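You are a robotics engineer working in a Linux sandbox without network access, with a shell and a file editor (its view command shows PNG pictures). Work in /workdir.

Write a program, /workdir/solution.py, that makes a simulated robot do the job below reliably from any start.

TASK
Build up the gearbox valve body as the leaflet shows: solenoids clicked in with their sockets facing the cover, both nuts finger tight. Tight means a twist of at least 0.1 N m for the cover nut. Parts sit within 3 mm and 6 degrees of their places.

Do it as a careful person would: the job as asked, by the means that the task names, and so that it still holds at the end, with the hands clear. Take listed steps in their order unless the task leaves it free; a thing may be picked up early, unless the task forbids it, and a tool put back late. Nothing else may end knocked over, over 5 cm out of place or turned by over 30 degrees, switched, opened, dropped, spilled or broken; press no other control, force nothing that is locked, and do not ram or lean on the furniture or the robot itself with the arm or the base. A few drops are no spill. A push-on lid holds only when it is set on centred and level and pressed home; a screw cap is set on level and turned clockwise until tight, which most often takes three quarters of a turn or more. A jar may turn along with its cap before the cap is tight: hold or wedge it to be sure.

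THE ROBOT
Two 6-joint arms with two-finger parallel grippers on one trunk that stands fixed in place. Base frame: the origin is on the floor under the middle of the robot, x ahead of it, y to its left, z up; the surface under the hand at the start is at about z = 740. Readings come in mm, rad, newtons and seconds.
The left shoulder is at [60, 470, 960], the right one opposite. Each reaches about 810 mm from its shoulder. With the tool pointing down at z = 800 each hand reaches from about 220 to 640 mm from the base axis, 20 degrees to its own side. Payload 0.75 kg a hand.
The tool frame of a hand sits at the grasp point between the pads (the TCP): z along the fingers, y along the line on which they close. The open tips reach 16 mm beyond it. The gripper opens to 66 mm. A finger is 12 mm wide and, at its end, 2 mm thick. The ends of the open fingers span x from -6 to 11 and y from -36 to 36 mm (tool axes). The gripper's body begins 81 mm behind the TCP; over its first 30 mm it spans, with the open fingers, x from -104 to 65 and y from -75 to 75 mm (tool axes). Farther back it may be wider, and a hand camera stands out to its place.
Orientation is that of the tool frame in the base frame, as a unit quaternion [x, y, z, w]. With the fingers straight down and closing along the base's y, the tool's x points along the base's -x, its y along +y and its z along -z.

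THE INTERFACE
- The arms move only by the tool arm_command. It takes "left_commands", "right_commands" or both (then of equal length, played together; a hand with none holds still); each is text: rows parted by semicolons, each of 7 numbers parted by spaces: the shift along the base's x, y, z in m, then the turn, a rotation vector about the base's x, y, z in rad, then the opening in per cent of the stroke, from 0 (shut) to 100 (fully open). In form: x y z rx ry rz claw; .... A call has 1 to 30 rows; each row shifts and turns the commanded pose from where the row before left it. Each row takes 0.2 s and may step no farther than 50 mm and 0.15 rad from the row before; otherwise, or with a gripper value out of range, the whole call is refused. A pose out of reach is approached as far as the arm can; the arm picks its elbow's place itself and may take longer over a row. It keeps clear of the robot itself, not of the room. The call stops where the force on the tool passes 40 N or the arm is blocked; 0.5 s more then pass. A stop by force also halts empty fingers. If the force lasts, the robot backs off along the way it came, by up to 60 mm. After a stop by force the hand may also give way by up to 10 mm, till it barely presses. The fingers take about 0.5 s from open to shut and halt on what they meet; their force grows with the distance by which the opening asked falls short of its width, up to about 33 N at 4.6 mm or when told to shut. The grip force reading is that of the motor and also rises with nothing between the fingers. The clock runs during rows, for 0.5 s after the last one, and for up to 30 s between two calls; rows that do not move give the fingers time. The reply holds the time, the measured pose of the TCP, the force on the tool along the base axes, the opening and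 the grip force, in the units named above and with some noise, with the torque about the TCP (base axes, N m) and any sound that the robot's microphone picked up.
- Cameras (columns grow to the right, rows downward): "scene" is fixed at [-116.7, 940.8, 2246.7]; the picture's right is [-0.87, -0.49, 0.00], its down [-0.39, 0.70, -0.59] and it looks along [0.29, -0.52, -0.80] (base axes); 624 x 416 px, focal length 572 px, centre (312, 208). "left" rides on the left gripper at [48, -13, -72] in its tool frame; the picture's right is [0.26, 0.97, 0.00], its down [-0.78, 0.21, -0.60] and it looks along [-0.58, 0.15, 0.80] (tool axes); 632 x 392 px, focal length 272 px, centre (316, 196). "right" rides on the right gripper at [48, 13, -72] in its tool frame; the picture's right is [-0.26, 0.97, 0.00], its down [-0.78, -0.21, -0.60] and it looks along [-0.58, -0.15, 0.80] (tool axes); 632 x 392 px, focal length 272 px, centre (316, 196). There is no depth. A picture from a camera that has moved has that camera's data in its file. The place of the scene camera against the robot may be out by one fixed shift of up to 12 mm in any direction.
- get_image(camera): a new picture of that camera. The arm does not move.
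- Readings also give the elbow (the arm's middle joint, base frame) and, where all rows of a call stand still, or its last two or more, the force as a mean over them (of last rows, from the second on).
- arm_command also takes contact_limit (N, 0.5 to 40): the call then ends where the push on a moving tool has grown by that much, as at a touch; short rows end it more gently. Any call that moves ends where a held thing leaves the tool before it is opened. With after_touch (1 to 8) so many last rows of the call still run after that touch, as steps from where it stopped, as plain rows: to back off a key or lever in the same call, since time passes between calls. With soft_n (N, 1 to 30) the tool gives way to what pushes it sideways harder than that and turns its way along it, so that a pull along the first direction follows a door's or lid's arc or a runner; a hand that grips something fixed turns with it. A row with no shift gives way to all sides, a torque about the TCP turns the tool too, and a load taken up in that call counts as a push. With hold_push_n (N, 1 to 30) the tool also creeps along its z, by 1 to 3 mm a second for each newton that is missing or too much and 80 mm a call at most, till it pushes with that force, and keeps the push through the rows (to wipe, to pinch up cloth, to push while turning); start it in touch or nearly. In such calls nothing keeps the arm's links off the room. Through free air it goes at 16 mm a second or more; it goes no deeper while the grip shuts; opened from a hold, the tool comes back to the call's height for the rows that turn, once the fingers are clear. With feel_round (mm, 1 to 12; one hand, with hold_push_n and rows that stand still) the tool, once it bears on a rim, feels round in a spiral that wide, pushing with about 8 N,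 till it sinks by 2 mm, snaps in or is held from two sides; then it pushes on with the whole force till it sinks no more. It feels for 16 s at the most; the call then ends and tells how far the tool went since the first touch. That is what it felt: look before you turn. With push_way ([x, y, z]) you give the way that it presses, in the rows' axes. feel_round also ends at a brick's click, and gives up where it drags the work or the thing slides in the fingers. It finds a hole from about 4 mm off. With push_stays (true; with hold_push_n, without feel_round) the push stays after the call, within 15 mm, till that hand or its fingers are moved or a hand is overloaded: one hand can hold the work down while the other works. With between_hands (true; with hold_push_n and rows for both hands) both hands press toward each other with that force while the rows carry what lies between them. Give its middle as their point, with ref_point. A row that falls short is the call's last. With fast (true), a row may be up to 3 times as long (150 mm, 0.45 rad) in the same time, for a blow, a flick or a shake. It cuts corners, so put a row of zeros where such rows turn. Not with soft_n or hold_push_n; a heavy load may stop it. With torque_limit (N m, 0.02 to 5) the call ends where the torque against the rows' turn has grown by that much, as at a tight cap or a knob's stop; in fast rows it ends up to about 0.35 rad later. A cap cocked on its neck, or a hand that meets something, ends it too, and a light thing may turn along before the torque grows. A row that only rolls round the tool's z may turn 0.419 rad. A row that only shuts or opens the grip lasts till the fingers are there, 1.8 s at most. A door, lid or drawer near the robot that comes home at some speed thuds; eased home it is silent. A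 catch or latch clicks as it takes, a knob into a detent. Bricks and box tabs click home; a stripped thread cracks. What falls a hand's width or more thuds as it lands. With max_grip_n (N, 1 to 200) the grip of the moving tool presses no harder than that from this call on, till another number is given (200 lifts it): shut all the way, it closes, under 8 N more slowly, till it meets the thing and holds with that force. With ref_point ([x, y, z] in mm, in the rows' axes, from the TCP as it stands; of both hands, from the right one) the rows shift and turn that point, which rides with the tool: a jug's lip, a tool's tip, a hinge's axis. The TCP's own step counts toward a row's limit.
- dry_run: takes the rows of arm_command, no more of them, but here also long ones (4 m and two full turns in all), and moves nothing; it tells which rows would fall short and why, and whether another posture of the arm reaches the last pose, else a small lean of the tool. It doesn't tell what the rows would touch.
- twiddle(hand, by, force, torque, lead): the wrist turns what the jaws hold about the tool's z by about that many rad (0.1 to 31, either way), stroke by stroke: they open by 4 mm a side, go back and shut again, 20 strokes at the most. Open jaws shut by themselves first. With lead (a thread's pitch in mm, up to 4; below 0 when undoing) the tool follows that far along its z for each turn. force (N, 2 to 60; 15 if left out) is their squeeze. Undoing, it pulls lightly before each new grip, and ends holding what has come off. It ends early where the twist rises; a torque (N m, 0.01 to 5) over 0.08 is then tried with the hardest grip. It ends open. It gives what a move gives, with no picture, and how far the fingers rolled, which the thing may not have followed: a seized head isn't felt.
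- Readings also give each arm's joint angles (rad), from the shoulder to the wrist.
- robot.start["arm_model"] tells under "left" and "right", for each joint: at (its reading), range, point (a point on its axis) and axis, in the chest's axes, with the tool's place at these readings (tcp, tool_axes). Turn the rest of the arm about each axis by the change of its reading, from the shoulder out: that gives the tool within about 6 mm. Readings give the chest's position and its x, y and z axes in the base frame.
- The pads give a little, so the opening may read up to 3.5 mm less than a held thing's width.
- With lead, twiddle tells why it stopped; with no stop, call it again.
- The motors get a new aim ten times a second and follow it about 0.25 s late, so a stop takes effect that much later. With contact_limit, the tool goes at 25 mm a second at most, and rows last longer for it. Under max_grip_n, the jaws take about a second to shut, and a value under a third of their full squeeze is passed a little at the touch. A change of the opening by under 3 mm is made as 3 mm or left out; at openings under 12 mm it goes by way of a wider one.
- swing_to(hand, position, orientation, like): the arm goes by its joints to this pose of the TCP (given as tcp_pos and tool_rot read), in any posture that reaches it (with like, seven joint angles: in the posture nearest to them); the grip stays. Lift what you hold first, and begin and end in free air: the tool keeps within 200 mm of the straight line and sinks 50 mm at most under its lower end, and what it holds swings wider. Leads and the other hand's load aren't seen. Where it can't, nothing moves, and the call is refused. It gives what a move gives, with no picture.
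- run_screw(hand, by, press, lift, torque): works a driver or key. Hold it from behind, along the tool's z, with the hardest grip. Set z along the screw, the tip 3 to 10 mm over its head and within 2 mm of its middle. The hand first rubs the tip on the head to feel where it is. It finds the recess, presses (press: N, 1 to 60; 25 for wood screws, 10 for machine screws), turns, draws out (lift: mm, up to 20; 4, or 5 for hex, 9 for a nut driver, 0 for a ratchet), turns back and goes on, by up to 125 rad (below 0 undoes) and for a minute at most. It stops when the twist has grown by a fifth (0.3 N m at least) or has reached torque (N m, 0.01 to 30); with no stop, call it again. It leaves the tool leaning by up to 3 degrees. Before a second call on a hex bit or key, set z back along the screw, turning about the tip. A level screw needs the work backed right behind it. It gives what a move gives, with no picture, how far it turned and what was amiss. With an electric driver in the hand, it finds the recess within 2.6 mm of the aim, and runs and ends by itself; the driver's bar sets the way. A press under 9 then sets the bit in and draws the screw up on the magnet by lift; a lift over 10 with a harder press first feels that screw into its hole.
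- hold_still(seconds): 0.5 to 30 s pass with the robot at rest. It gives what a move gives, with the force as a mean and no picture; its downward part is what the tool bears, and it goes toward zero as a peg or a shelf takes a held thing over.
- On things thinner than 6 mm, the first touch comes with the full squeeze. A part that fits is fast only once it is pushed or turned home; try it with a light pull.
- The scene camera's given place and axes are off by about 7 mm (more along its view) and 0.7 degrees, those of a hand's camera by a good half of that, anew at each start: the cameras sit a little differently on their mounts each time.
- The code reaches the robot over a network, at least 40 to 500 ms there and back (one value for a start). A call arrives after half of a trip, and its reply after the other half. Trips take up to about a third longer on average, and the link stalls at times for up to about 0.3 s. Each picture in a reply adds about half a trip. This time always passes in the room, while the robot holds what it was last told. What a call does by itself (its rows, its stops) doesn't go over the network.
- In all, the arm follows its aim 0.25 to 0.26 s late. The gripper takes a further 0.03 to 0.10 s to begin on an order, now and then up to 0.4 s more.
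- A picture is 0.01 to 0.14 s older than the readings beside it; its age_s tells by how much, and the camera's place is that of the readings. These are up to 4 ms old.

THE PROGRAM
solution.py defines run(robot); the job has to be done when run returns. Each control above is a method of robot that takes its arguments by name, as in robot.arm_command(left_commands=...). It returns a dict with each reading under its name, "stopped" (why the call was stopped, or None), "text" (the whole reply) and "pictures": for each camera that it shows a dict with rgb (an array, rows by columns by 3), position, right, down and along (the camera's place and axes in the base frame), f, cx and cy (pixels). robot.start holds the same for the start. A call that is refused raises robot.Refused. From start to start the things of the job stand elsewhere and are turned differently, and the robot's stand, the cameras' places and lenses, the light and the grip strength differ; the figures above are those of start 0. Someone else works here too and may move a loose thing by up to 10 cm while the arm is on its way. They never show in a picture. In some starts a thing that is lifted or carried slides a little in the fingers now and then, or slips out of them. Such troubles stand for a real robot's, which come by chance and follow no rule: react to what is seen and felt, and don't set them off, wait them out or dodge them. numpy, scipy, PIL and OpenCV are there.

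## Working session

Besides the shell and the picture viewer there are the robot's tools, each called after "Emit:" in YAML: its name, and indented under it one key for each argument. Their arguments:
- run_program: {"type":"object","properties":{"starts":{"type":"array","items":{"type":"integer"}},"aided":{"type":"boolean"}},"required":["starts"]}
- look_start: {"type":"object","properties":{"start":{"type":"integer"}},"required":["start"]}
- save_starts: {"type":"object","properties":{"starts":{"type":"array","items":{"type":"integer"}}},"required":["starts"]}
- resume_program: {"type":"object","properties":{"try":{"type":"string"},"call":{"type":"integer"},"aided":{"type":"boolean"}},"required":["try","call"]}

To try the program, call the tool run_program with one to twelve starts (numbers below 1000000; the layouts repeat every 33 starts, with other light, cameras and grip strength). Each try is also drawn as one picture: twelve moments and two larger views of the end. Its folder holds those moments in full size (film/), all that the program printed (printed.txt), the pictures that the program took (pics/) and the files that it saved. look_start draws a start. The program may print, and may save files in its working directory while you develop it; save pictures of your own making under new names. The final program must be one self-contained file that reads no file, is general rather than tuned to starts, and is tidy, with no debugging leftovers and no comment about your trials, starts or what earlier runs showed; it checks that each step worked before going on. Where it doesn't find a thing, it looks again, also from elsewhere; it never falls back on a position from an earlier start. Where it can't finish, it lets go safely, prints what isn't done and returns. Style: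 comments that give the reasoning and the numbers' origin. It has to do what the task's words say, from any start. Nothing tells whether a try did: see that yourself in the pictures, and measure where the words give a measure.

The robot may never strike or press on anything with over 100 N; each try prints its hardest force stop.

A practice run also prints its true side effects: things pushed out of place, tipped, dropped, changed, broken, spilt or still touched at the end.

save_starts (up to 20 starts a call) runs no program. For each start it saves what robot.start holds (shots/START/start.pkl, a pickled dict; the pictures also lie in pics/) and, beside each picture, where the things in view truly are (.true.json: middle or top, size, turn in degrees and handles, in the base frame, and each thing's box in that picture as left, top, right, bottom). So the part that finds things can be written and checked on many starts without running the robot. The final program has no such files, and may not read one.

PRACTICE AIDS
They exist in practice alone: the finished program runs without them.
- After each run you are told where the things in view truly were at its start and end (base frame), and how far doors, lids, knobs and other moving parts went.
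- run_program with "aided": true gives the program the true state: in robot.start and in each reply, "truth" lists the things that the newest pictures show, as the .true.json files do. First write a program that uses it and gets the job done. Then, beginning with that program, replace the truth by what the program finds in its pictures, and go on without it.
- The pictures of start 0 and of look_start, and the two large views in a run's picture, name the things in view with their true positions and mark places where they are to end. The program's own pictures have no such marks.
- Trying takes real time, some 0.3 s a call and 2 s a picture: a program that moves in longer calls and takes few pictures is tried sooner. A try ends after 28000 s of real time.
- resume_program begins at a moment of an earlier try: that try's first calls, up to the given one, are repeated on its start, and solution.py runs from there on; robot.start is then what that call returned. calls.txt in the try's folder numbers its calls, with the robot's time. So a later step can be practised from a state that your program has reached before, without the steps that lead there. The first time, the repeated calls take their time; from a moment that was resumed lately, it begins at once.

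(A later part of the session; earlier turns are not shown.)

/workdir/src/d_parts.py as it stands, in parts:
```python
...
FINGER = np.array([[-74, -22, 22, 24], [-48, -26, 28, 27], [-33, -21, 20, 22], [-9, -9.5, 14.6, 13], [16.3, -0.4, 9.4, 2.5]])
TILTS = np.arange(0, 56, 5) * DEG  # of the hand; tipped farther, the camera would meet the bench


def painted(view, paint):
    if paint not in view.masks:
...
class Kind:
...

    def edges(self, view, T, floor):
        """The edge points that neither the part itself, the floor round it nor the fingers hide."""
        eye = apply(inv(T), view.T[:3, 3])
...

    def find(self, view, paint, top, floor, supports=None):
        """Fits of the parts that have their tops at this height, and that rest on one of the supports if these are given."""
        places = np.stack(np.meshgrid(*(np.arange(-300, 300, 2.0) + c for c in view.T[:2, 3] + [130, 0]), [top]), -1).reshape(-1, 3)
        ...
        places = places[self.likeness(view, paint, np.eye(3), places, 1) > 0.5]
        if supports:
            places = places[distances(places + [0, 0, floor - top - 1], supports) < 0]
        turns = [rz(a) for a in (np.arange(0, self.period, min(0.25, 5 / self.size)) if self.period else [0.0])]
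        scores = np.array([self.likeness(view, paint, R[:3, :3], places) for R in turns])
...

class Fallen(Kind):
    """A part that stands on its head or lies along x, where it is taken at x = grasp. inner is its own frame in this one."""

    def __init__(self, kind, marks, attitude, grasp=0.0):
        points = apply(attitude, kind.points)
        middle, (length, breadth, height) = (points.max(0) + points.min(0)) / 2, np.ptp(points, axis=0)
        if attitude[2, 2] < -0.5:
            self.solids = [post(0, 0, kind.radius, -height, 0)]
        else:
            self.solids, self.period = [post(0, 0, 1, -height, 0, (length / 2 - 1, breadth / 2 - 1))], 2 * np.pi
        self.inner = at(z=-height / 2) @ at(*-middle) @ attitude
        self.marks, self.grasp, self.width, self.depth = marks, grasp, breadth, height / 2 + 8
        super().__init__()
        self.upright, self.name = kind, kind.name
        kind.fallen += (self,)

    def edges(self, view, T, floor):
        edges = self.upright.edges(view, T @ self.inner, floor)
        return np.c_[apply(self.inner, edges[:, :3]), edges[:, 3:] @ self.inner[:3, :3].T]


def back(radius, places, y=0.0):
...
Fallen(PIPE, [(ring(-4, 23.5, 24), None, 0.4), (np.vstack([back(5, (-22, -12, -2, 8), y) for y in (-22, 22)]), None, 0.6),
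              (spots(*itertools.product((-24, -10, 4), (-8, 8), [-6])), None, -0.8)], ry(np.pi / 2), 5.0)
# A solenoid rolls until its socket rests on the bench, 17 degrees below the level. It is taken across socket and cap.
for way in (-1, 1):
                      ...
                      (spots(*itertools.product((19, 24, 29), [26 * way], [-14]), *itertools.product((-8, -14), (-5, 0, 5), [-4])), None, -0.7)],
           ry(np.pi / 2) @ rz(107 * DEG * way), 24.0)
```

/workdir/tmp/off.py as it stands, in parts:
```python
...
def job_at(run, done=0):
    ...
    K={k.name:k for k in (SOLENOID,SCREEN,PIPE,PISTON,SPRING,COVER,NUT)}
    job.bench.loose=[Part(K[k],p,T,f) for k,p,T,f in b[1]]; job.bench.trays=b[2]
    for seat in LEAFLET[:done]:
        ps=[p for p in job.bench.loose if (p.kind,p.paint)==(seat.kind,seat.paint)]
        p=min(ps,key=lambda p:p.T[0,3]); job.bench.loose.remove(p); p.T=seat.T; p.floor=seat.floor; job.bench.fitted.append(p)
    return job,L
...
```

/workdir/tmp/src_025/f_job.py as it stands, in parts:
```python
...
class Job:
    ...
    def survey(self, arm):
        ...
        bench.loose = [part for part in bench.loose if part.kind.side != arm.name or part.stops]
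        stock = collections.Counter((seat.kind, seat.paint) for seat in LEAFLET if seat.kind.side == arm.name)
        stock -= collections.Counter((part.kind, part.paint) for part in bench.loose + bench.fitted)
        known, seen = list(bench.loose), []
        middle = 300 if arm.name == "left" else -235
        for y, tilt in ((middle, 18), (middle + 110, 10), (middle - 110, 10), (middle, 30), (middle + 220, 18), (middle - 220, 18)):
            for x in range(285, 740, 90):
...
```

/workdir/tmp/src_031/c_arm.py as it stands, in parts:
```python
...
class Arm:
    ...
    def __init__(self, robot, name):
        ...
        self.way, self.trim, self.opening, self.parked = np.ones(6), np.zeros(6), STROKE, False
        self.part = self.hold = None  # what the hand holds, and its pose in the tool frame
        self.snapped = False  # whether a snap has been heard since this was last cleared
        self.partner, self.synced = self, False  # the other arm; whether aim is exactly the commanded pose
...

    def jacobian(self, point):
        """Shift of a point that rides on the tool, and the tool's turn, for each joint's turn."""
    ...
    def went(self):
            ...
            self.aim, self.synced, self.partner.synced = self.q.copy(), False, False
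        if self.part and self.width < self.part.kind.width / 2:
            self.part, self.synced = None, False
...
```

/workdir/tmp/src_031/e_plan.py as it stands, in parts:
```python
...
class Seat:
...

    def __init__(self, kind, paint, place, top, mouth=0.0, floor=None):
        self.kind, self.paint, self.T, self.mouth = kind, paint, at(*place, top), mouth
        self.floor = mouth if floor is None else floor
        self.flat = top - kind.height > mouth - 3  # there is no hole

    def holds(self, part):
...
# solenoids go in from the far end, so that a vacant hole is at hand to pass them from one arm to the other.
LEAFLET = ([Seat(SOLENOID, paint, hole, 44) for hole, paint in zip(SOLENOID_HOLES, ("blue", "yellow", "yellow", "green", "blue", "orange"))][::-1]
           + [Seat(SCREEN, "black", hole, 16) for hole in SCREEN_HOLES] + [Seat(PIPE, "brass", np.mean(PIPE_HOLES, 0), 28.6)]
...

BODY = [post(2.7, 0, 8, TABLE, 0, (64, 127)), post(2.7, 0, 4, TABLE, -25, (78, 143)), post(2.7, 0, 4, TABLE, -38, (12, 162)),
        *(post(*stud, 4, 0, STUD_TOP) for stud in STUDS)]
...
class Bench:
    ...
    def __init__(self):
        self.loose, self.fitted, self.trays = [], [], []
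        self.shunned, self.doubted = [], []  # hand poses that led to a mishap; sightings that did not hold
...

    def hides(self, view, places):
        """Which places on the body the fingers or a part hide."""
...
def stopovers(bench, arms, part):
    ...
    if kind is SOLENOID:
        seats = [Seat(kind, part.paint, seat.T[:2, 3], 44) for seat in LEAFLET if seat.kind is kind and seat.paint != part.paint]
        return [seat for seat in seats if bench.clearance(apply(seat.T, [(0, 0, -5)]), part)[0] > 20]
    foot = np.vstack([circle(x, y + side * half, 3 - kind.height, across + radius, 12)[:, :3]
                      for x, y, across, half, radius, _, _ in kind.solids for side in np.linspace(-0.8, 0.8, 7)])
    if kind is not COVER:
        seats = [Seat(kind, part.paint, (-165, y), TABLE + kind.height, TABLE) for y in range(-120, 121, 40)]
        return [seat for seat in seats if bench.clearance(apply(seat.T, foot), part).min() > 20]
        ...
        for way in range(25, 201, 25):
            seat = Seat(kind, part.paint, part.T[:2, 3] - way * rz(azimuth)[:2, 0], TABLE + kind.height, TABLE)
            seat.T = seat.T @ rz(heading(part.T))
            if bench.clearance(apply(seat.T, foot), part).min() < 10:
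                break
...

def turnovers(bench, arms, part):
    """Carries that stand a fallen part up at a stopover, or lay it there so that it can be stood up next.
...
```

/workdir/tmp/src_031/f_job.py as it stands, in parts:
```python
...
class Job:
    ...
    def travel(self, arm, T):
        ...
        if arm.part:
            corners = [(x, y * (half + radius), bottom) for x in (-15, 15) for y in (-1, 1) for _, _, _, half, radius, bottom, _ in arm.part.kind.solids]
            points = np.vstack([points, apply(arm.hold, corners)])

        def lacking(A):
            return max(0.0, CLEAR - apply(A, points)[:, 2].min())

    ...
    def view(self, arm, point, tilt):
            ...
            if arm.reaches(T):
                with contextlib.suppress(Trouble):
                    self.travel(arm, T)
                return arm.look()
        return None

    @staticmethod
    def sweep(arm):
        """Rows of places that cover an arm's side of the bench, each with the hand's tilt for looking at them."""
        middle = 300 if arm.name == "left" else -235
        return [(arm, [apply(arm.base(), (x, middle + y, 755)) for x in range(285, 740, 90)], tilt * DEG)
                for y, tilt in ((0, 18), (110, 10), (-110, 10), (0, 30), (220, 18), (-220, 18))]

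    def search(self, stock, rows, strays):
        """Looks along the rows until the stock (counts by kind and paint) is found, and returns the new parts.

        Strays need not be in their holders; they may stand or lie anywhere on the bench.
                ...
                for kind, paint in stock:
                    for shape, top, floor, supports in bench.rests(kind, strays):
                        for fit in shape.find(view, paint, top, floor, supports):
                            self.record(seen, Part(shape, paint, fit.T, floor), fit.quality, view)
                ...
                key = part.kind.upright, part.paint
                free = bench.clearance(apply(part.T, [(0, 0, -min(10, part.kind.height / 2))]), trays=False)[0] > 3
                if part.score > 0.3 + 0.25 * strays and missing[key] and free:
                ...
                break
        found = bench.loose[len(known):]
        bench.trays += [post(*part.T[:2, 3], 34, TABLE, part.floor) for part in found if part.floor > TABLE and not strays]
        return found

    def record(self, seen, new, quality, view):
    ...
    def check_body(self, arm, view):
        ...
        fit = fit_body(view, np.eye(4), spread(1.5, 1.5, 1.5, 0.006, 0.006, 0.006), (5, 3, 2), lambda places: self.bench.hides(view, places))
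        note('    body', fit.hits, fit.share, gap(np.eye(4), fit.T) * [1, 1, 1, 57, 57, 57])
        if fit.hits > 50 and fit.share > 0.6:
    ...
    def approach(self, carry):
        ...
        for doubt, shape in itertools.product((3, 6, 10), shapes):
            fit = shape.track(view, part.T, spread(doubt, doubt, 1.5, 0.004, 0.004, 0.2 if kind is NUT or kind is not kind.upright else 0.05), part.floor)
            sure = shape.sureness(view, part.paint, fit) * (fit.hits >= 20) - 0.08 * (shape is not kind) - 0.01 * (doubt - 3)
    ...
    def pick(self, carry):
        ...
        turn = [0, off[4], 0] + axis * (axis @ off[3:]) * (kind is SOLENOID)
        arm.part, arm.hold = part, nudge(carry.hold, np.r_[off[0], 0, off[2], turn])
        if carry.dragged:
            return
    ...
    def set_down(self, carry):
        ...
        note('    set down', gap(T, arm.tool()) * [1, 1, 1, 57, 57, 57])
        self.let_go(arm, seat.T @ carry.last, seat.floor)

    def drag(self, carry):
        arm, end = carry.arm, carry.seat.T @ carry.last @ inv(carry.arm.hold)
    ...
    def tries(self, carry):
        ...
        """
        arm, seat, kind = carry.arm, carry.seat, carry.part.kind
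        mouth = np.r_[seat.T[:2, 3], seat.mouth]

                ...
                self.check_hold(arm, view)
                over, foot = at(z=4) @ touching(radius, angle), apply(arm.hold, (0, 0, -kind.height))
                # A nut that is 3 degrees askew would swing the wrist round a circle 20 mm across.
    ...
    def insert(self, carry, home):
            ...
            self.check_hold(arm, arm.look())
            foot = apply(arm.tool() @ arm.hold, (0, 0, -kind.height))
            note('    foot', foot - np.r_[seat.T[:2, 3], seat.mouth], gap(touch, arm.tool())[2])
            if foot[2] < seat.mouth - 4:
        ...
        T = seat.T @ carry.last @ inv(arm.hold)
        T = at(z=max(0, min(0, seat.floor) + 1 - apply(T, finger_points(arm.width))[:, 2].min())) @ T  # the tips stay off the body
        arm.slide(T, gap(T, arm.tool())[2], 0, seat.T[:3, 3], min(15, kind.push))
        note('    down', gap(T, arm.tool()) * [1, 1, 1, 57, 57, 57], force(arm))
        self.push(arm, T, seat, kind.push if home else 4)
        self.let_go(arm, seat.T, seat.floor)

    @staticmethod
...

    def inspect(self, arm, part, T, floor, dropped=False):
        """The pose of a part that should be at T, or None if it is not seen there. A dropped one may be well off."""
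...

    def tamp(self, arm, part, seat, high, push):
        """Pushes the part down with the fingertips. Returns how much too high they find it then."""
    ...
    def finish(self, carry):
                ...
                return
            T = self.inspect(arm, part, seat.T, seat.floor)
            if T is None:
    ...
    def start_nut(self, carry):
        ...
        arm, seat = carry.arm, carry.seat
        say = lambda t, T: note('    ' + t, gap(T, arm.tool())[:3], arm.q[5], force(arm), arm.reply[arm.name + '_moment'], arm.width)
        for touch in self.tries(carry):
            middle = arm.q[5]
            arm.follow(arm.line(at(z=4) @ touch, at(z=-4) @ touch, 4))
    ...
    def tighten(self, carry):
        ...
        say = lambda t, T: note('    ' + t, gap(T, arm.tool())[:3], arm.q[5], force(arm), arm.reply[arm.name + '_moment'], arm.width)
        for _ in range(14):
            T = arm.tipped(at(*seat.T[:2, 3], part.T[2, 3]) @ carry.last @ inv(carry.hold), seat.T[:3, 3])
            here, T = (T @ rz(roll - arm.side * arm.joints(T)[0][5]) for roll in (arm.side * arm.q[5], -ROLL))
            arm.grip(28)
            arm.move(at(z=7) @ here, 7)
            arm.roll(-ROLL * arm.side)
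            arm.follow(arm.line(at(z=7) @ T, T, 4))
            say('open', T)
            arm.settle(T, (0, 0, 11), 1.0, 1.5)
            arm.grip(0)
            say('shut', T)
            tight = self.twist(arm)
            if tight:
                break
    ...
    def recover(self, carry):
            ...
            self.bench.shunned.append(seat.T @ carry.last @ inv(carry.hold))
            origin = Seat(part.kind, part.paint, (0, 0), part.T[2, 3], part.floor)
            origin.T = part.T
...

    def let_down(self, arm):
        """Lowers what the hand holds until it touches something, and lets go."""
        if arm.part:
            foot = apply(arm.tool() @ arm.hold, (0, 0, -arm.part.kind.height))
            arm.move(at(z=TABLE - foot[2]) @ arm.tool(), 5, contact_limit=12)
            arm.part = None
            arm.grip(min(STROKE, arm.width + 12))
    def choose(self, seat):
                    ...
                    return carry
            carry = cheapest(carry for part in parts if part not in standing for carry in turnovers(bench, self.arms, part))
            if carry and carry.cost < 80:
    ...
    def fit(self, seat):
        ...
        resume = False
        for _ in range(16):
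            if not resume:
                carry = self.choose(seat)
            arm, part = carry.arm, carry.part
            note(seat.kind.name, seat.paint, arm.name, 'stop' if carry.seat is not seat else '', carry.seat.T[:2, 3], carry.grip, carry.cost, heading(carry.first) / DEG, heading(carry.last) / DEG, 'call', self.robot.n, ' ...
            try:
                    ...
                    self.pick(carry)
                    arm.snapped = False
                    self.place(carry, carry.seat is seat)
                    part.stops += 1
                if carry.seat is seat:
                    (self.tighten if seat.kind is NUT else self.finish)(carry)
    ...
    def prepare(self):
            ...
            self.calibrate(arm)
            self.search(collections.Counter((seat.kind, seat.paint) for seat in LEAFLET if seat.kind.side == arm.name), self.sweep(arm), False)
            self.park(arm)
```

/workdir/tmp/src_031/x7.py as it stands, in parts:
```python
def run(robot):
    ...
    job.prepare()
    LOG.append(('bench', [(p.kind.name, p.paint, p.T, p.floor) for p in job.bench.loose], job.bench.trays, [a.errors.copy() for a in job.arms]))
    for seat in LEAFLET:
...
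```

View /workdir/tmp/o.png

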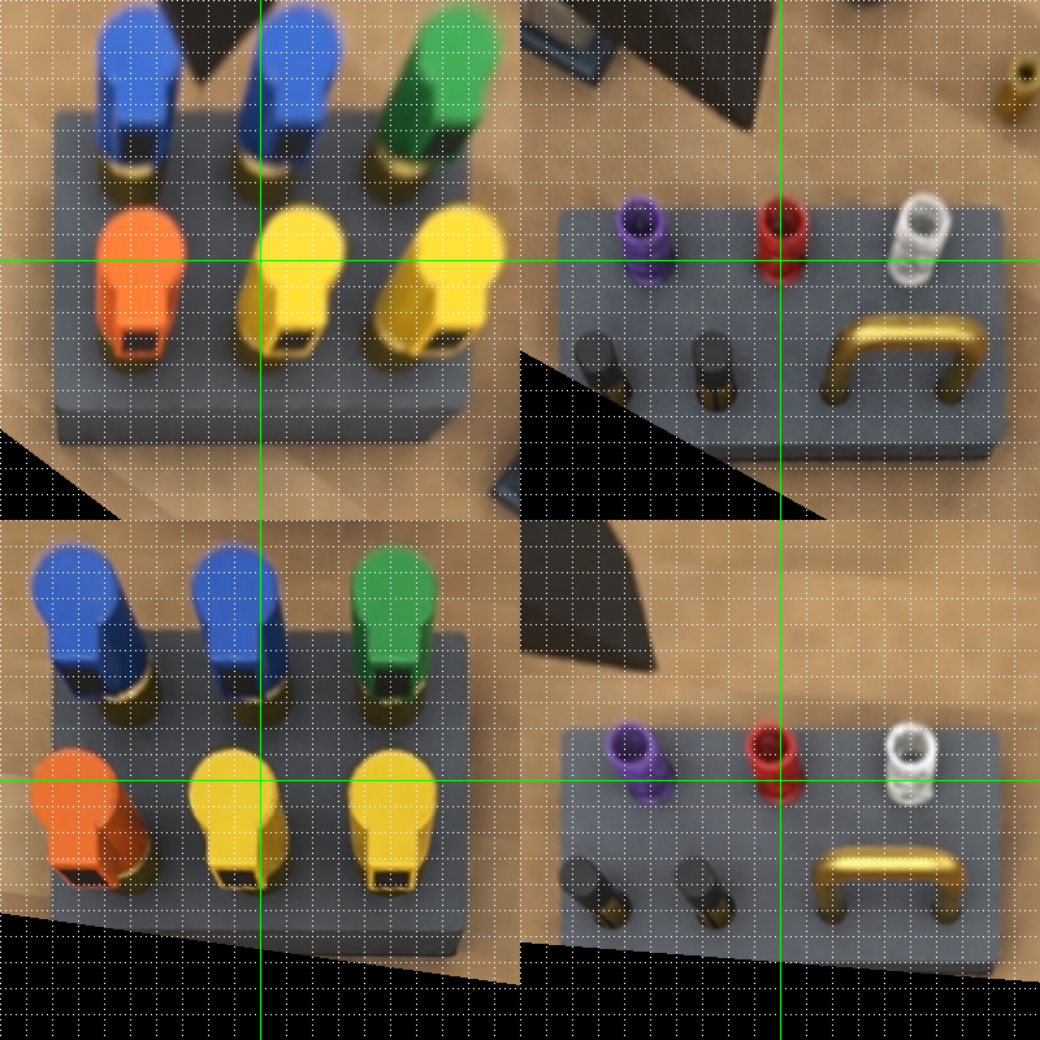

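```bash
cd /workdir/src; cat > ../tmp/ed.py <<'E'
def sub(f,a,b,n=1):
    s=open('/workdir/src/'+f).read(); assert s.count(a)>=1,(f,a); assert n==0 or s.count(a)==n,(f,a,s.count(a)); open('/workdir/src/'+f,'w').write(s.replace(a,b))
def span(f,a,b,new):
    s=open('/workdir/src/'+f).read(); i=s.index(a); j=s.index(b,i) if b else len(s); open('/workdir/src/'+f,'w').write(s[:i]+new+s[j:])
E
cd ../tmp; python3 - <<'E'
from ed import *
# ---- parts
span('d_parts.py','class Fallen(Kind):','    def edges(self, view, T, floor):\n        edges = self.upright','''class Fallen(Kind):
    """A part that stands on its head or lies along x. inner is its own frame in this one.

    grasps are (x, y, azimuths, width, firm); only from a firm one can it be set upright, the others just move it.
    """

    def __init__(self, kind, marks, attitude, grasps=None):
        points = apply(attitude, kind.points)
        middle, (length, breadth, height) = (points.max(0) + points.min(0)) / 2, np.ptp(points, axis=0).round(2)
        if attitude[2, 2] < -0.5:
            self.solids, self.grasps = [post(0, 0, kind.radius, -height, 0)], [(0, 0, AROUND, breadth, True)]
        else:
            self.solids, self.period = [post(0, 0, 1, -height, 0, (length / 2 - 1, breadth / 2 - 1))], 2 * np.pi
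            # Taken askew, it swings as the pads close.
            self.grasps = grasps or [(0, 0, ACROSS, breadth, True), (0, 0, ALONG, length, True), (0, 0, AROUND, np.hypot(length, breadth), False)]
        self.inner, self.marks, self.depth = at(z=-height / 2) @ at(*-middle) @ attitude, marks, height / 2 + 8
        super().__init__()
        self.upright, self.name = kind, kind.name
        kind.fallen += (self,)

''')
sub('d_parts.py',"tipped farther, the camera would meet the bench\n","""tipped farther, the camera would meet the bench
AROUND = np.arange(12) * 30 * DEG
ACROSS, ALONG = AROUND[::6], AROUND[3::6]  # azimuths at which the fingers close across and along the x axis
""")
sub('d_parts.py',"None, -0.8)], ry(np.pi / 2), 5.0)","""None, -0.8)], ry(np.pi / 2),
       [(5, 0, ACROSS, 54, True), (-10, -22, ACROSS, 10, False), (-10, 22, ACROSS, 10, False), (21.5, 0, ALONG, 10, False)])""")
sub('d_parts.py',"rz(107 * DEG * way), 24.0)","rz(107 * DEG * way), [(24, 0, ACROSS, 37.8, True), (-24, 4.9 * way, ACROSS, 16, False)])")
sub('d_parts.py',"It is taken across socket and cap.","It is taken by cap and socket, or by its stem.")
sub('d_parts.py','''    def find(self, view, paint, top, floor, supports=None):
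        """Fits of the parts that have their tops at this height, and that rest on one of the supports if these are given."""''','''    def find(self, view, paint, top, floor, clearance=None):
        """Fits of the parts that have their tops at this height; with clearance, only where something lies under them."""''')
sub('d_parts.py','''        if supports:
            places = places[distances(places + [0, 0, floor - top - 1], supports) < 0]
''','''        if clearance:
            places = places[clearance(places + [0, 0, floor - top - 1]) < 0]
''')
# ---- plan
sub('e_plan.py','''    def __init__(self, kind, paint, place, top, mouth=0.0, floor=None):
        self.kind, self.paint, self.T, self.mouth = kind, paint, at(*place, top), mouth
        self.floor = mouth if floor is None else floor
        self.flat = top - kind.height > mouth - 3  # there is no hole
''','''    def __init__(self, kind, paint, T, mouth=0.0, floor=None):
        self.kind, self.paint, self.T, self.mouth = kind, paint, T, mouth
        self.floor = mouth if floor is None else floor
        self.flat = mouth == TABLE or T[2, 3] - kind.height > mouth - 3  # there is no hole
''')
span('e_plan.py','LEAFLET = (','BODY = [','''LEAFLET = ([Seat(SOLENOID, paint, at(*hole, 44)) for hole, paint in zip(SOLENOID_HOLES, ("blue", "yellow", "yellow", "green", "blue", "orange"))][::-1]
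           + [Seat(SCREEN, "black", at(*hole, 16)) for hole in SCREEN_HOLES] + [Seat(PIPE, "brass", at(*np.mean(PIPE_HOLES, 0), 28.6))]
           + [Seat(PISTON, "grey", at(*bore, 8)) for bore in BORES]
           + [Seat(SPRING, paint, at(*bore, 20.5), 8) for bore, paint in zip(BORES, ("red", "white", "purple"))]
           + [Seat(COVER, "grey", at(*BORES[1], 28), STUD_TOP, 0)] + [Seat(NUT, "brass", at(*stud, 41), STUD_TOP, 28) for stud in STUDS])

''')
span('e_plan.py','        self.loose, self.fitted, self.trays','    def hides(','''        self.loose, self.fitted, self.holders, self.holes = [], [], [], []  # holes are those vacated in the holders
        self.shunned, self.doubted = [], []  # hand poses that led to a mishap; sightings that did not hold

    def add_holder(self, parts):
        """The holder that these parts stand in is a block that reaches 14 or 20 mm beyond their feet."""
        points, floor = np.vstack([apply(part.T, part.kind.points) for part in parts]), parts[0].floor
        middle, sides, turn = cv2.minAreaRect(points[points[:, 2] < floor - 5, :2].astype(np.float32))
        half = np.array(sides) / 2 + (20 if parts[0].kind is SOLENOID else 14)
        self.holders.append((at(*middle, floor) @ rz(turn * DEG), [post(0, 0, 3, TABLE - floor, 0, half - 3)]))

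    def clearance(self, points, skip=None, body=BODY):
        """How far the points keep from everything but skip."""
        flat = points.reshape(-1, 3)
        gaps = distances(flat, body)
        for T, solids in [(part.T, part.kind.solids) for part in self.loose + self.fitted if part is not skip] + self.holders:
            near = np.flatnonzero((flat[:, 2] < T[2, 3] + 40) & (abs(flat[:, :2] - T[:2, 3]).max(1) < 130))
            gaps[near] = np.minimum(gaps[near], distances(apply(inv(T), flat[near]), solids))
        return gaps.reshape(points.shape[:-1])

    def vacant(self, seat, skip):
        return self.clearance(apply(seat.T, [(0, 0, -5)]), skip)[0] > 12

    def rests(self, kind, stray):
        """The ways that a part may rest, as the arguments for Kind.find: where it is stored, or else anywhere."""
        floors = {TABLE, 0.0, *(T[2, 3] for T, _ in self.holders), *(28.0 for part in self.fitted if part.kind is COVER)}
        yield kind, kind.stored, kind.floor, None
        for shape, floor in itertools.product((kind,) * kind.stands + kind.fallen if stray else (), floors):
            if (shape, floor + shape.height) != (kind, kind.stored):
                yield shape, floor + shape.height, floor, self.clearance if floor > TABLE else None

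''')
span('e_plan.py','''        seats = [Seat(kind, part.paint, seat.T[:2, 3], 44)''','    foot = np.vstack','''        return [Seat(kind, part.paint, seat.T) for seat in LEAFLET if seat.kind is kind and seat.paint != part.paint and bench.vacant(seat, part)]
''')
sub('e_plan.py',"Seat(kind, part.paint, (-165, y), TABLE + kind.height, TABLE)","Seat(kind, part.paint, at(-165, y, TABLE + kind.height), TABLE)")
sub('e_plan.py','''            seat = Seat(kind, part.paint, part.T[:2, 3] - way * rz(azimuth)[:2, 0], TABLE + kind.height, TABLE)
            seat.T = seat.T @ rz(heading(part.T))
''','''            seat = Seat(kind, part.paint, at(*(part.T[:2, 3] - way * rz(azimuth)[:2, 0]), TABLE + kind.height) @ rz(heading(part.T)), TABLE)
''')
span('e_plan.py','def turnovers(',None,'''SWINGS = np.r_[-TILTS[8:0:-1], TILTS]  # tilts for turning a part over; beyond -40 degrees the housing meets the bench


def hands(bench, arm, part, point, floor, azimuths, width):
    """Poses for holding a fallen part at a point, with each of the azimuths and SWINGS, and their costs."""
    poses = [at(*point) @ pointing(azimuth, tilt) @ at(-part.kind.pad, 0, -11.4) for azimuth in azimuths for tilt in SWINGS]
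    poses = np.array([at(z=max(0, floor + 2 - apply(T, [(-0.4, 0, 16.3), (9.4, 0, 16.3)])[:, 2].min())) @ T for T in poses])
    return poses, bench.strain(arm, poses, width + 2 * part.kind.room, part) + np.tile((SWINGS / (45 * DEG)) ** 4, len(azimuths))


def pluggings(bench, arm, part, goal, take, cost, width):
    """Carries that put a lying solenoid or pipe, which could not stand on the bench, straight into a hole."""
    kind, hold = part.kind.upright, inv(take) @ part.T
    seats = [Seat(kind, part.paint, hole.T @ rz(turn), hole.mouth) for hole in bench.holes if hole.kind is kind and bench.vacant(hole, part)
             for turn in (AROUND if kind is SOLENOID else [0])] + [goal] * (kind is PIPE)
    for last in (rz(turn) @ inv(part.kind.inner) for turn in kind.turns() if seats):
        puts = np.array([seat.T @ last @ inv(hold) for seat in seats])
        costs = cost + bench.strain(arm, puts, width + 8, part) + (np.arccos(-puts[:, 2, 2]) / (45 * DEG)) ** 4
        # A solenoid whose socket faces the robot is the easiest to take next.
        costs += [(heading(seat.T) / 2) ** 2 if kind is SOLENOID else STOPOVER_COST * (seat is not goal) for seat in seats]
        yield Carry(costs.min(), arm, part, seats[costs.argmin()], hold, width, np.eye(4), last, False, np.array([np.arcsin(take[2, 0]), np.arcsin(puts[costs.argmin(), 2, 0]), heading(seats[costs.argmin()].T)]) / -DEG)


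def turnovers(bench, arms, part, goal):
    """Carries that set a fallen part upright, or lay it at a stopover so that this can be done next.

    The hand tips one way to take it and the other way to put it down, and the part topples the rest of the way.
    """
    shape, kind = part.kind, part.kind.upright
    foot = -(part.T @ shape.inner)[:3, 2]
    tipping = np.arctan2(2 * kind.radius, kind.height)  # tilted farther than this, it falls on its side

    def toppling(angle, limit):
        return np.where(angle < 0.75 * limit, (angle / (0.45 * limit)) ** 4, np.inf)

    for arm, (x, y, azimuths, width, firm) in itertools.product(arms, shape.grasps):
        takes, taking = hands(bench, arm, part, apply(part.T, (x, y, -shape.height / 2)), part.floor, heading(part.T) + azimuths, width)
        footwards = takes[:, :3, 2] @ foot
        if not kind.stands and firm:
            for take in np.flatnonzero(np.isfinite(taking) & (footwards > 0.49)):
                yield from pluggings(bench, arm, part, goal, takes[take], taking[take], width)
        elif not kind.stands:
            taking[footwards > 0.2] = np.inf  # the fingers would lean on its thicker end
        for seat in stopovers(bench, arms, part) if np.isfinite(taking).any() else ():
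            puts, leaving = hands(bench, arm, part, (*seat.T[:2, 3], TABLE + min(kind.radius, kind.height / 2)), TABLE, AROUND, width)
            feet = np.einsum("pij,tj->tpi", puts[:, :3, :3], foot @ takes[:, :3, :3])
            slant = np.arccos(np.clip(-feet[..., 2], -1, 1))
            # A part that is laid down is best taken next with the fingers tipped 35 degrees towards its foot.
            later = leaving.reshape(12, -1)[np.rint(np.arctan2(-feet[..., 1], -feet[..., 0]) / AROUND[1]).astype(int), 1]
            later = np.minimum(later, 20) + STOPOVER_COST * (3 if firm else 6)
            if firm and kind.stands:
                ending = np.minimum(toppling(slant, tipping), toppling(abs(slant - np.pi / 2), np.pi / 2 - tipping) + later)
            else:
                ending = np.where(abs(takes[:, None, 2, 0] - puts[:, 2, 0]) < 0.01, later, np.inf)
            cost = taking[:, None] + leaving + ending
            take, put = np.unravel_index(cost.argmin(), cost.shape)
            hold, tilted = inv(takes[take]) @ part.T, slant[take, put]
            height = kind.height / 2 * abs(np.cos(tilted)) + kind.radius * np.sin(tilted)
            seat.T = at(*seat.T[:2, 3], TABLE + height) @ pose((puts[put] @ hold)[:3, :3], 0) @ at(z=shape.height / 2)
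            yield Carry(cost[take, put], arm, part, seat, hold, width, np.eye(4), np.eye(4), False,
                        np.array([SWINGS[take % len(SWINGS)], AROUND[put // len(SWINGS)], SWINGS[put % len(SWINGS)], tilted, x * DEG, firm * DEG]) / DEG)
''')
# ---- arm
sub('c_arm.py',"        self.part = self.hold = None  # what the hand holds, and its pose in the tool frame\n","        self.part, self.hold, self.gripped = None, None, 0.0  # what the hand holds, its pose in the tool frame, its width\n")
sub('c_arm.py',"self.width < self.part.kind.width / 2","self.width < self.gripped / 2")
sub('c_arm.py','''    def jacobian(self, point):''','''    def foot(self):
        """The middle of the held part's foot, in the tool frame."""
        return apply(self.hold @ self.part.kind.inner, (0, 0, -self.part.kind.upright.height))

    def jacobian(self, point):''')
# ---- job
span('f_job.py',"            corners = [(x, y * (half","\n        def lacking","            points = np.vstack([points, apply(arm.hold, arm.part.kind.points)])\n")
sub('f_job.py','''                    for shape, top, floor, supports in bench.rests(kind, strays):
                        for fit in shape.find(view, paint, top, floor, supports):''','''                    for shape, top, floor, clearance in bench.rests(kind, strays):
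                        for fit in shape.find(view, paint, top, floor, clearance):''')
sub('f_job.py',"part.kind.height / 2))]), trays=False)[0] > 3","part.kind.height / 2))]))[0] > 3")
sub('f_job.py','''        found = bench.loose[len(known):]
        bench.trays += [post(*part.T[:2, 3], 34, TABLE, part.floor) for part in found if part.floor > TABLE and not strays]
        return found
''','''        return bench.loose[len(known):]
''')
sub('f_job.py','''            self.search(collections.Counter((seat.kind, seat.paint) for seat in LEAFLET if seat.kind.side == arm.name), self.sweep(arm), False)
''','''            stock = collections.Counter((seat.kind, seat.paint) for seat in LEAFLET if seat.kind.side == arm.name)
            held = [part for part in self.search(stock, self.sweep(arm), False) if part.floor > TABLE]
            if held:
                self.bench.add_holder(held)
''')
sub('f_job.py','''        note('    body', fit.hits''','''        if fit.share < 0.5:  # a hard twist or a new posture may have put the readings some millimetres off
            wide = fit_body(view, np.eye(4), spread(4, 4, 3, 0.015, 0.015, 0.015), (12, 8, 5, 3, 2), lambda places: self.bench.hides(view, places))
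            fit = wide if wide.share > 0.85 and wide.hits > 90 else fit
        note('    body', fit.hits''')
sub('f_job.py',"0.2 if kind is NUT or kind is not kind.upright else 0.05","0.2 if kind is NUT or part.stray else 0.05")
sub('f_job.py',"        arm.part, arm.hold = part, nudge(carry.hold, np.r_[off[0], 0, off[2], turn])\n","""        arm.part, arm.hold, arm.gripped = part, nudge(carry.hold, np.r_[off[0], 0, off[2], turn]), width
        if part.floor == kind.floor > TABLE:
            self.bench.holes.append(Seat(kind, None, part.T, part.floor))
""")
sub('f_job.py',"        arm, seat, kind = carry.arm, carry.seat, carry.part.kind\n        mouth =","        arm, seat, kind = carry.arm, carry.seat, carry.part.kind.upright\n        mouth =")
sub('f_job.py',"over, foot = at(z=4) @ touching(radius, angle), apply(arm.hold, (0, 0, -kind.height))","over, foot = at(z=4) @ touching(radius, angle), arm.foot()")
sub('f_job.py',"        arm, seat, kind = carry.arm, carry.seat, carry.part.kind\n        for touch","        arm, seat, kind = carry.arm, carry.seat, carry.part.kind.upright\n        for touch")
sub('f_job.py',"            foot = apply(arm.tool() @ arm.hold, (0, 0, -kind.height))\n","            foot = apply(arm.tool(), arm.foot())\n")
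sub('f_job.py',"        T = at(z=max(0, min(0, seat.floor) + 1 - apply(T, finger_points(arm.width))[:, 2].min())) @ T  # the tips stay off the body\n",
"""        # The tips stay off the rim, and well off a piston's, since they could wedge between its cup and the spring.
        T = at(z=max(0, seat.floor + (3.5 if kind is SPRING else 1) - apply(T, finger_points(arm.width))[:, 2].min())) @ T
""")
sub('f_job.py',"        self.let_go(arm, seat.T, seat.floor)\n","        self.let_go(arm, seat.T @ carry.last, seat.floor)\n        carry.part.kind, carry.part.T = kind, seat.T\n")
span('f_job.py',"    def inspect(","    def tamp(",'''    def inspect(self, arm, place, dropped=False):
        """The pose of the part that should be at a place (a seat or a part), or None. A dropped one may be well off."""
        view, kind, T = arm.look(), place.kind, place.T
        turn = 0.3 if kind is NUT else 0.06
        self.check_body(arm, view)
        doubts = [(0, spread(0.6, 0.6, 4, 0.02, 0.02, turn))]
        if dropped:
            doubts += [(high, spread(aside, aside, 8, 0.05, 0.05, 4 * turn)) for high, aside in ((8, 0.8), (place.floor + kind.height - T[2, 3], 4))]
        fits = [kind.track(view, at(z=high) @ T, cov, place.floor) for high, cov in doubts]
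        sure = [kind.sureness(view, place.paint, fit) for fit in fits]
        fit = fits[np.argmax(sure)]
        note('    misfit', view.id, fit.hits, fit.share, np.array(sure), gap(T, fit.T) * [1, 1, 1, 57, 57, 57], np.sqrt(fit.cov[2, 2]))
        return at(*fit.T[:3, 3]) @ rz(heading(fit.T if kind.period else T)) if max(sure) > 0.4 + 0.1 * dropped else None

''')
sub('f_job.py',"self.inspect(arm, part, seat.T, seat.floor)","self.inspect(arm, seat)",2)
span('f_job.py',"            origin = Seat(part.kind","    def let_down",'''            with contextlib.suppress(Trouble):
                return self.place(carry._replace(seat=Seat(part.kind, part.paint, part.T, part.floor), last=carry.first), False)
            self.let_down(arm)
        for place, turn in ((seat, carry.last), (part, carry.first)):
            if place.floor > TABLE:  # it may have stayed in a hole at either end, and may stand out of it
                arm.opening = min(STROKE, carry.width + 24)
                with contextlib.suppress(Trouble):
                    self.travel(arm, at(z=part.kind.depth + 40) @ place.T @ turn @ inv(carry.hold))
                T = self.inspect(arm, place, True)
                if T is not None:
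                    part.kind, part.T, part.floor = place.kind, T, place.floor
                    return None
        return self.seek(arm, part)

''')
sub('f_job.py','''            foot = apply(arm.tool() @ arm.hold, (0, 0, -arm.part.kind.height))
            arm.move(at(z=TABLE - foot[2]) @ arm.tool(), 5, contact_limit=12)
''','''            lowest = apply(arm.tool() @ arm.hold, arm.part.kind.points)[:, 2].min()
            arm.move(at(z=TABLE - lowest) @ arm.tool(), 5, contact_limit=12)
''')
sub('f_job.py',"turnovers(bench, self.arms, part))","turnovers(bench, self.arms, part, seat))")
sub('f_job.py',"'resume' * resume,","'resume' * bool(resume),")
sub('f_job.py',"""                    arm.snapped = False
                    self.place(carry, carry.seat is seat)
                    part.stops += 1
""","""                    arm.snapped, part.stops = False, part.stops + (part.kind is seat.kind)
                    self.place(carry, carry.seat is seat)
""")
sub('f_job.py',"""        for _ in range(14):
            T = arm.tipped""","""        for _ in range(16):
            T = arm.tipped""")
sub('f_job.py',"""            arm.move(at(z=7) @ here, 7)
""","""            arm.move(at(z=7) @ here, 7)
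            arm.sync()
""")
sub('f_job.py',"""            arm.settle(T, (0, 0, 11), 1.0, 1.5)
            arm.grip(0)
            say('shut', T)
            tight = self.twist(arm)
""","""            arm.settle(T, (0, 0, 11), 1.3, 1.8)
            arm.grip(0)
            say('shut', T)
            if gap(T, arm.tool())[2] > 3.5:  # the pads would ride off its top
                continue
            tight = self.twist(arm)
""")
sub('f_job.py',"""        say = lambda t, T: note('    ' + t, gap(T, arm.tool())[:3], arm.q[5], force(arm), arm.reply[arm.name + '_moment'], arm.width)
        for _ in range(16):""","""        say = lambda t, T: note('    ' + t, gap(T, arm.tool())[:3], arm.q[5], force(arm), arm.reply[arm.name + '_moment'], arm.width)
        tight = False
        for _ in range(16):""")
sub('x7.py',"job.bench.trays","job.bench.holders")
E
grep -n "trays" ../src/[a-h]*.py
```

```text
../src/f_job.py:102:    def search(self, stock, rows, strays):
../src/f_job.py:105:        Strays need not be in their holders; they may stand or lie anywhere on the bench.
../src/f_job.py:111:                    for shape, top, floor, clearance in bench.rests(kind, strays):
../src/f_job.py:118:                if part.score > 0.3 + 0.25 * strays and missing[key] and free:
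../src/f_job.py:120:                    part.stray = strays
../src/f_job.py:122:            note('search', arm.name, [(p.kind.name[:3], p.paint[:3], (p.kind.upright, *p.kind.upright.fallen).index(p.kind), round(float(p.score), 2), *(map(round, (*p.T[:2, 3], p.floor, heading(p.T) / DEG)) if strays else ()), p in bench.loose) for p in sorted(seen, key=lambda p: -p.score)[:5 if strays else 20] if p.score > .2], sum(missing.values()))
```

```bash
cd /workdir/tmp; python3 - <<'E'
from ed import *
sub('e_plan.py',"itertools.product((kind,) * kind.stands + kind.fallen if stray else (), floors)","itertools.product((kind, *kind.fallen) if stray else (), floors)")
sub('f_job.py',"        if part.floor == kind.floor > TABLE:\n","        if part.floor > TABLE and abs(part.T[2, 3] - kind.upright.stored) < 4:\n")
sub('f_job.py',"""                    arm.snapped, part.stops = False, part.stops + (part.kind is seat.kind)
                    self.place(carry, carry.seat is seat)
""","""                    arm.snapped, standing = False, part.kind is seat.kind
                    self.place(carry, carry.seat is seat)
                    part.stops += standing
""")
s=open('off.py').read().replace("; job.bench.trays=b[2]","""
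    for fl in (TABLE+30,TABLE+18): job.bench.add_holder([p for p in job.bench.loose if p.floor==fl])""").replace("job.bench.loose.remove(p); p.T","job.bench.loose.remove(p); job.bench.holes.append(Seat(p.kind,None,p.T,p.floor)); p.T")
open('off.py','w').write(s)
E
cat > k12.py <<'E'
from off import *
job,L=job_at('031_start34',4)
b=job.bench
print([(T[:3,3].round(1),round(heading(T)/DEG),np.round(s,1)) for T,s in b.holders])
p=[p for p in b.loose if p.paint=='yellow'][0]; b.holes.append(Seat(p.kind,None,p.T,p.floor))
p.kind=SOLENOID.fallen[1]; p.T=at(-152,226,-24)@rz(121*DEG); p.floor=TABLE
for k in range(4):
    t=time.time(); c=cheapest(turnovers(b,job.arms,p,LEAFLET[4])); 
    if c is None: print('none'); break
    show(c); print(time.time()-t, c.seat.flat, heading(c.seat.T)/DEG)
    p.T,p.floor=c.seat.T,c.seat.floor
    if not c.seat.flat:
        p.kind=SOLENOID; show(plan(b,job.arms,[p],LEAFLET[4])); break
E
OMP_NUM_THREADS=1 python3 k12.py
```

```text
[(array([-71.7, 270.7, -22. ]), 36, array([[  0. ,   0. ,  57.6,  75.3,   3. , -30. ,   0. ]])), (array([-127.4, -252.9,  -34. ]), 29, array([[  0. ,   0. ,  45.3,  81.9,   3. , -18. ,   0. ]]))]
left 24.9 [-165.  120.] [-20.  60. -20.  90. -24.   0.] 0.0 (array([ 0.64,  0.58,  1.85, -0.1 ,  1.03, -0.28]), np.float64(409.5515512962599))
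0.5196127891540527 True -120.00000000000001
left 5.0 [-127.18  291.48] [ 30.   -60.06  -6.59] 0.0 (array([ 1.07,  0.65,  1.77, -0.46,  1.07,  2.45]), np.float64(427.63484874861786))
1.4305810928344727 False 6.588956236148123
left 3.5 [49.9 63. ] [-10.  10.   0.   0.] 0.0 (array([ 0.32,  0.15,  2.34, -0.06,  0.48,  0.36]), np.float64(289.2958521265185))
```

```bash
cd /workdir/src; cat > xs.py <<'E'
def tumble(job, part, rng):
    bench = job.bench; kind = part.kind; arm = job.arms[kind.side == 'right']
    cost, turns = bench.grips(arm, part, part.T, kind.room)
    carry = best_carry(arm, part, part.T, Seat(kind, part.paint, at(), TABLE), (cost, turns), (0 * turns, turns))
    if not carry.cost < 15: return
    try:
        job.approach(carry); job.pick(carry)
        for _ in range(3000):
            p = part.T[:3, 3] + rng.uniform(-110, 110, 3) if rng.random() < 0.8 else np.array([rng.uniform(-170, -100), rng.uniform(-130, 100), 0])
            T = at(p[0], p[1], TABLE + kind.height + rng.uniform(15, 50)) @ rz(rng.uniform(-1, 1)) @ pointing(0, carry.grip[1] * DEG + rng.uniform(-0.6, 0.6), rng.uniform(-.4, .4))
            if p[0] < -170 or bench.clearance(apply(T @ arm.hold, kind.points), part).min() < 8: continue
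            if bench.strain(arm, [T], kind.width + 20, part)[0] < 3: break
        else: note('no drop'); return
        job.travel(arm, T)
        arm.part = None; arm.grip(kind.width + 20); note('dropped', kind.name, p)
        part.T = at(p[0], p[1], TABLE); arm.move(at(z=30) @ arm.tool())
    except Trouble as t: note('ASTRAY', t)
    job.seek(arm, part)

def run(robot):
    job = Job(robot); bench = job.bench
    job.prepare()
    LOG.append(('bench', [(p.kind.name, p.paint, p.T, p.floor) for p in job.bench.loose], job.bench.holders, [a.errors.copy() for a in job.arms]))
    rng = np.random.default_rng(int(abs(robot.start['left_tcp_pos'][0]) * 10))
    for seat in SEATS:
        parts = [p for p in bench.loose if (p.kind, p.paint) == (seat.kind, seat.paint)]
        try:
            if seat.kind in DROP:
                others = parts[1:]
                tumble(job, parts[0], rng)
                hide = [p for p in others if p in bench.loose]
                for p in hide: p.paint = 'hidden'
                try: job.fit(seat)
                finally:
                    for p in hide: p.paint = seat.paint
            else: job.fit(seat)
            print(seat.kind.name, seat.paint, 'ok')
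        except Trouble as t: print(seat.kind.name, seat.paint, t); note('FAILED', t)
    for arm in job.arms: job.park(arm)
SEATS = [LEAFLET[0], LEAFLET[2], LEAFLET[8]]; DROP = (SOLENOID, PIPE)
E
cd ..; tmp/build.sh xs.py
```

```text
(no output)
```

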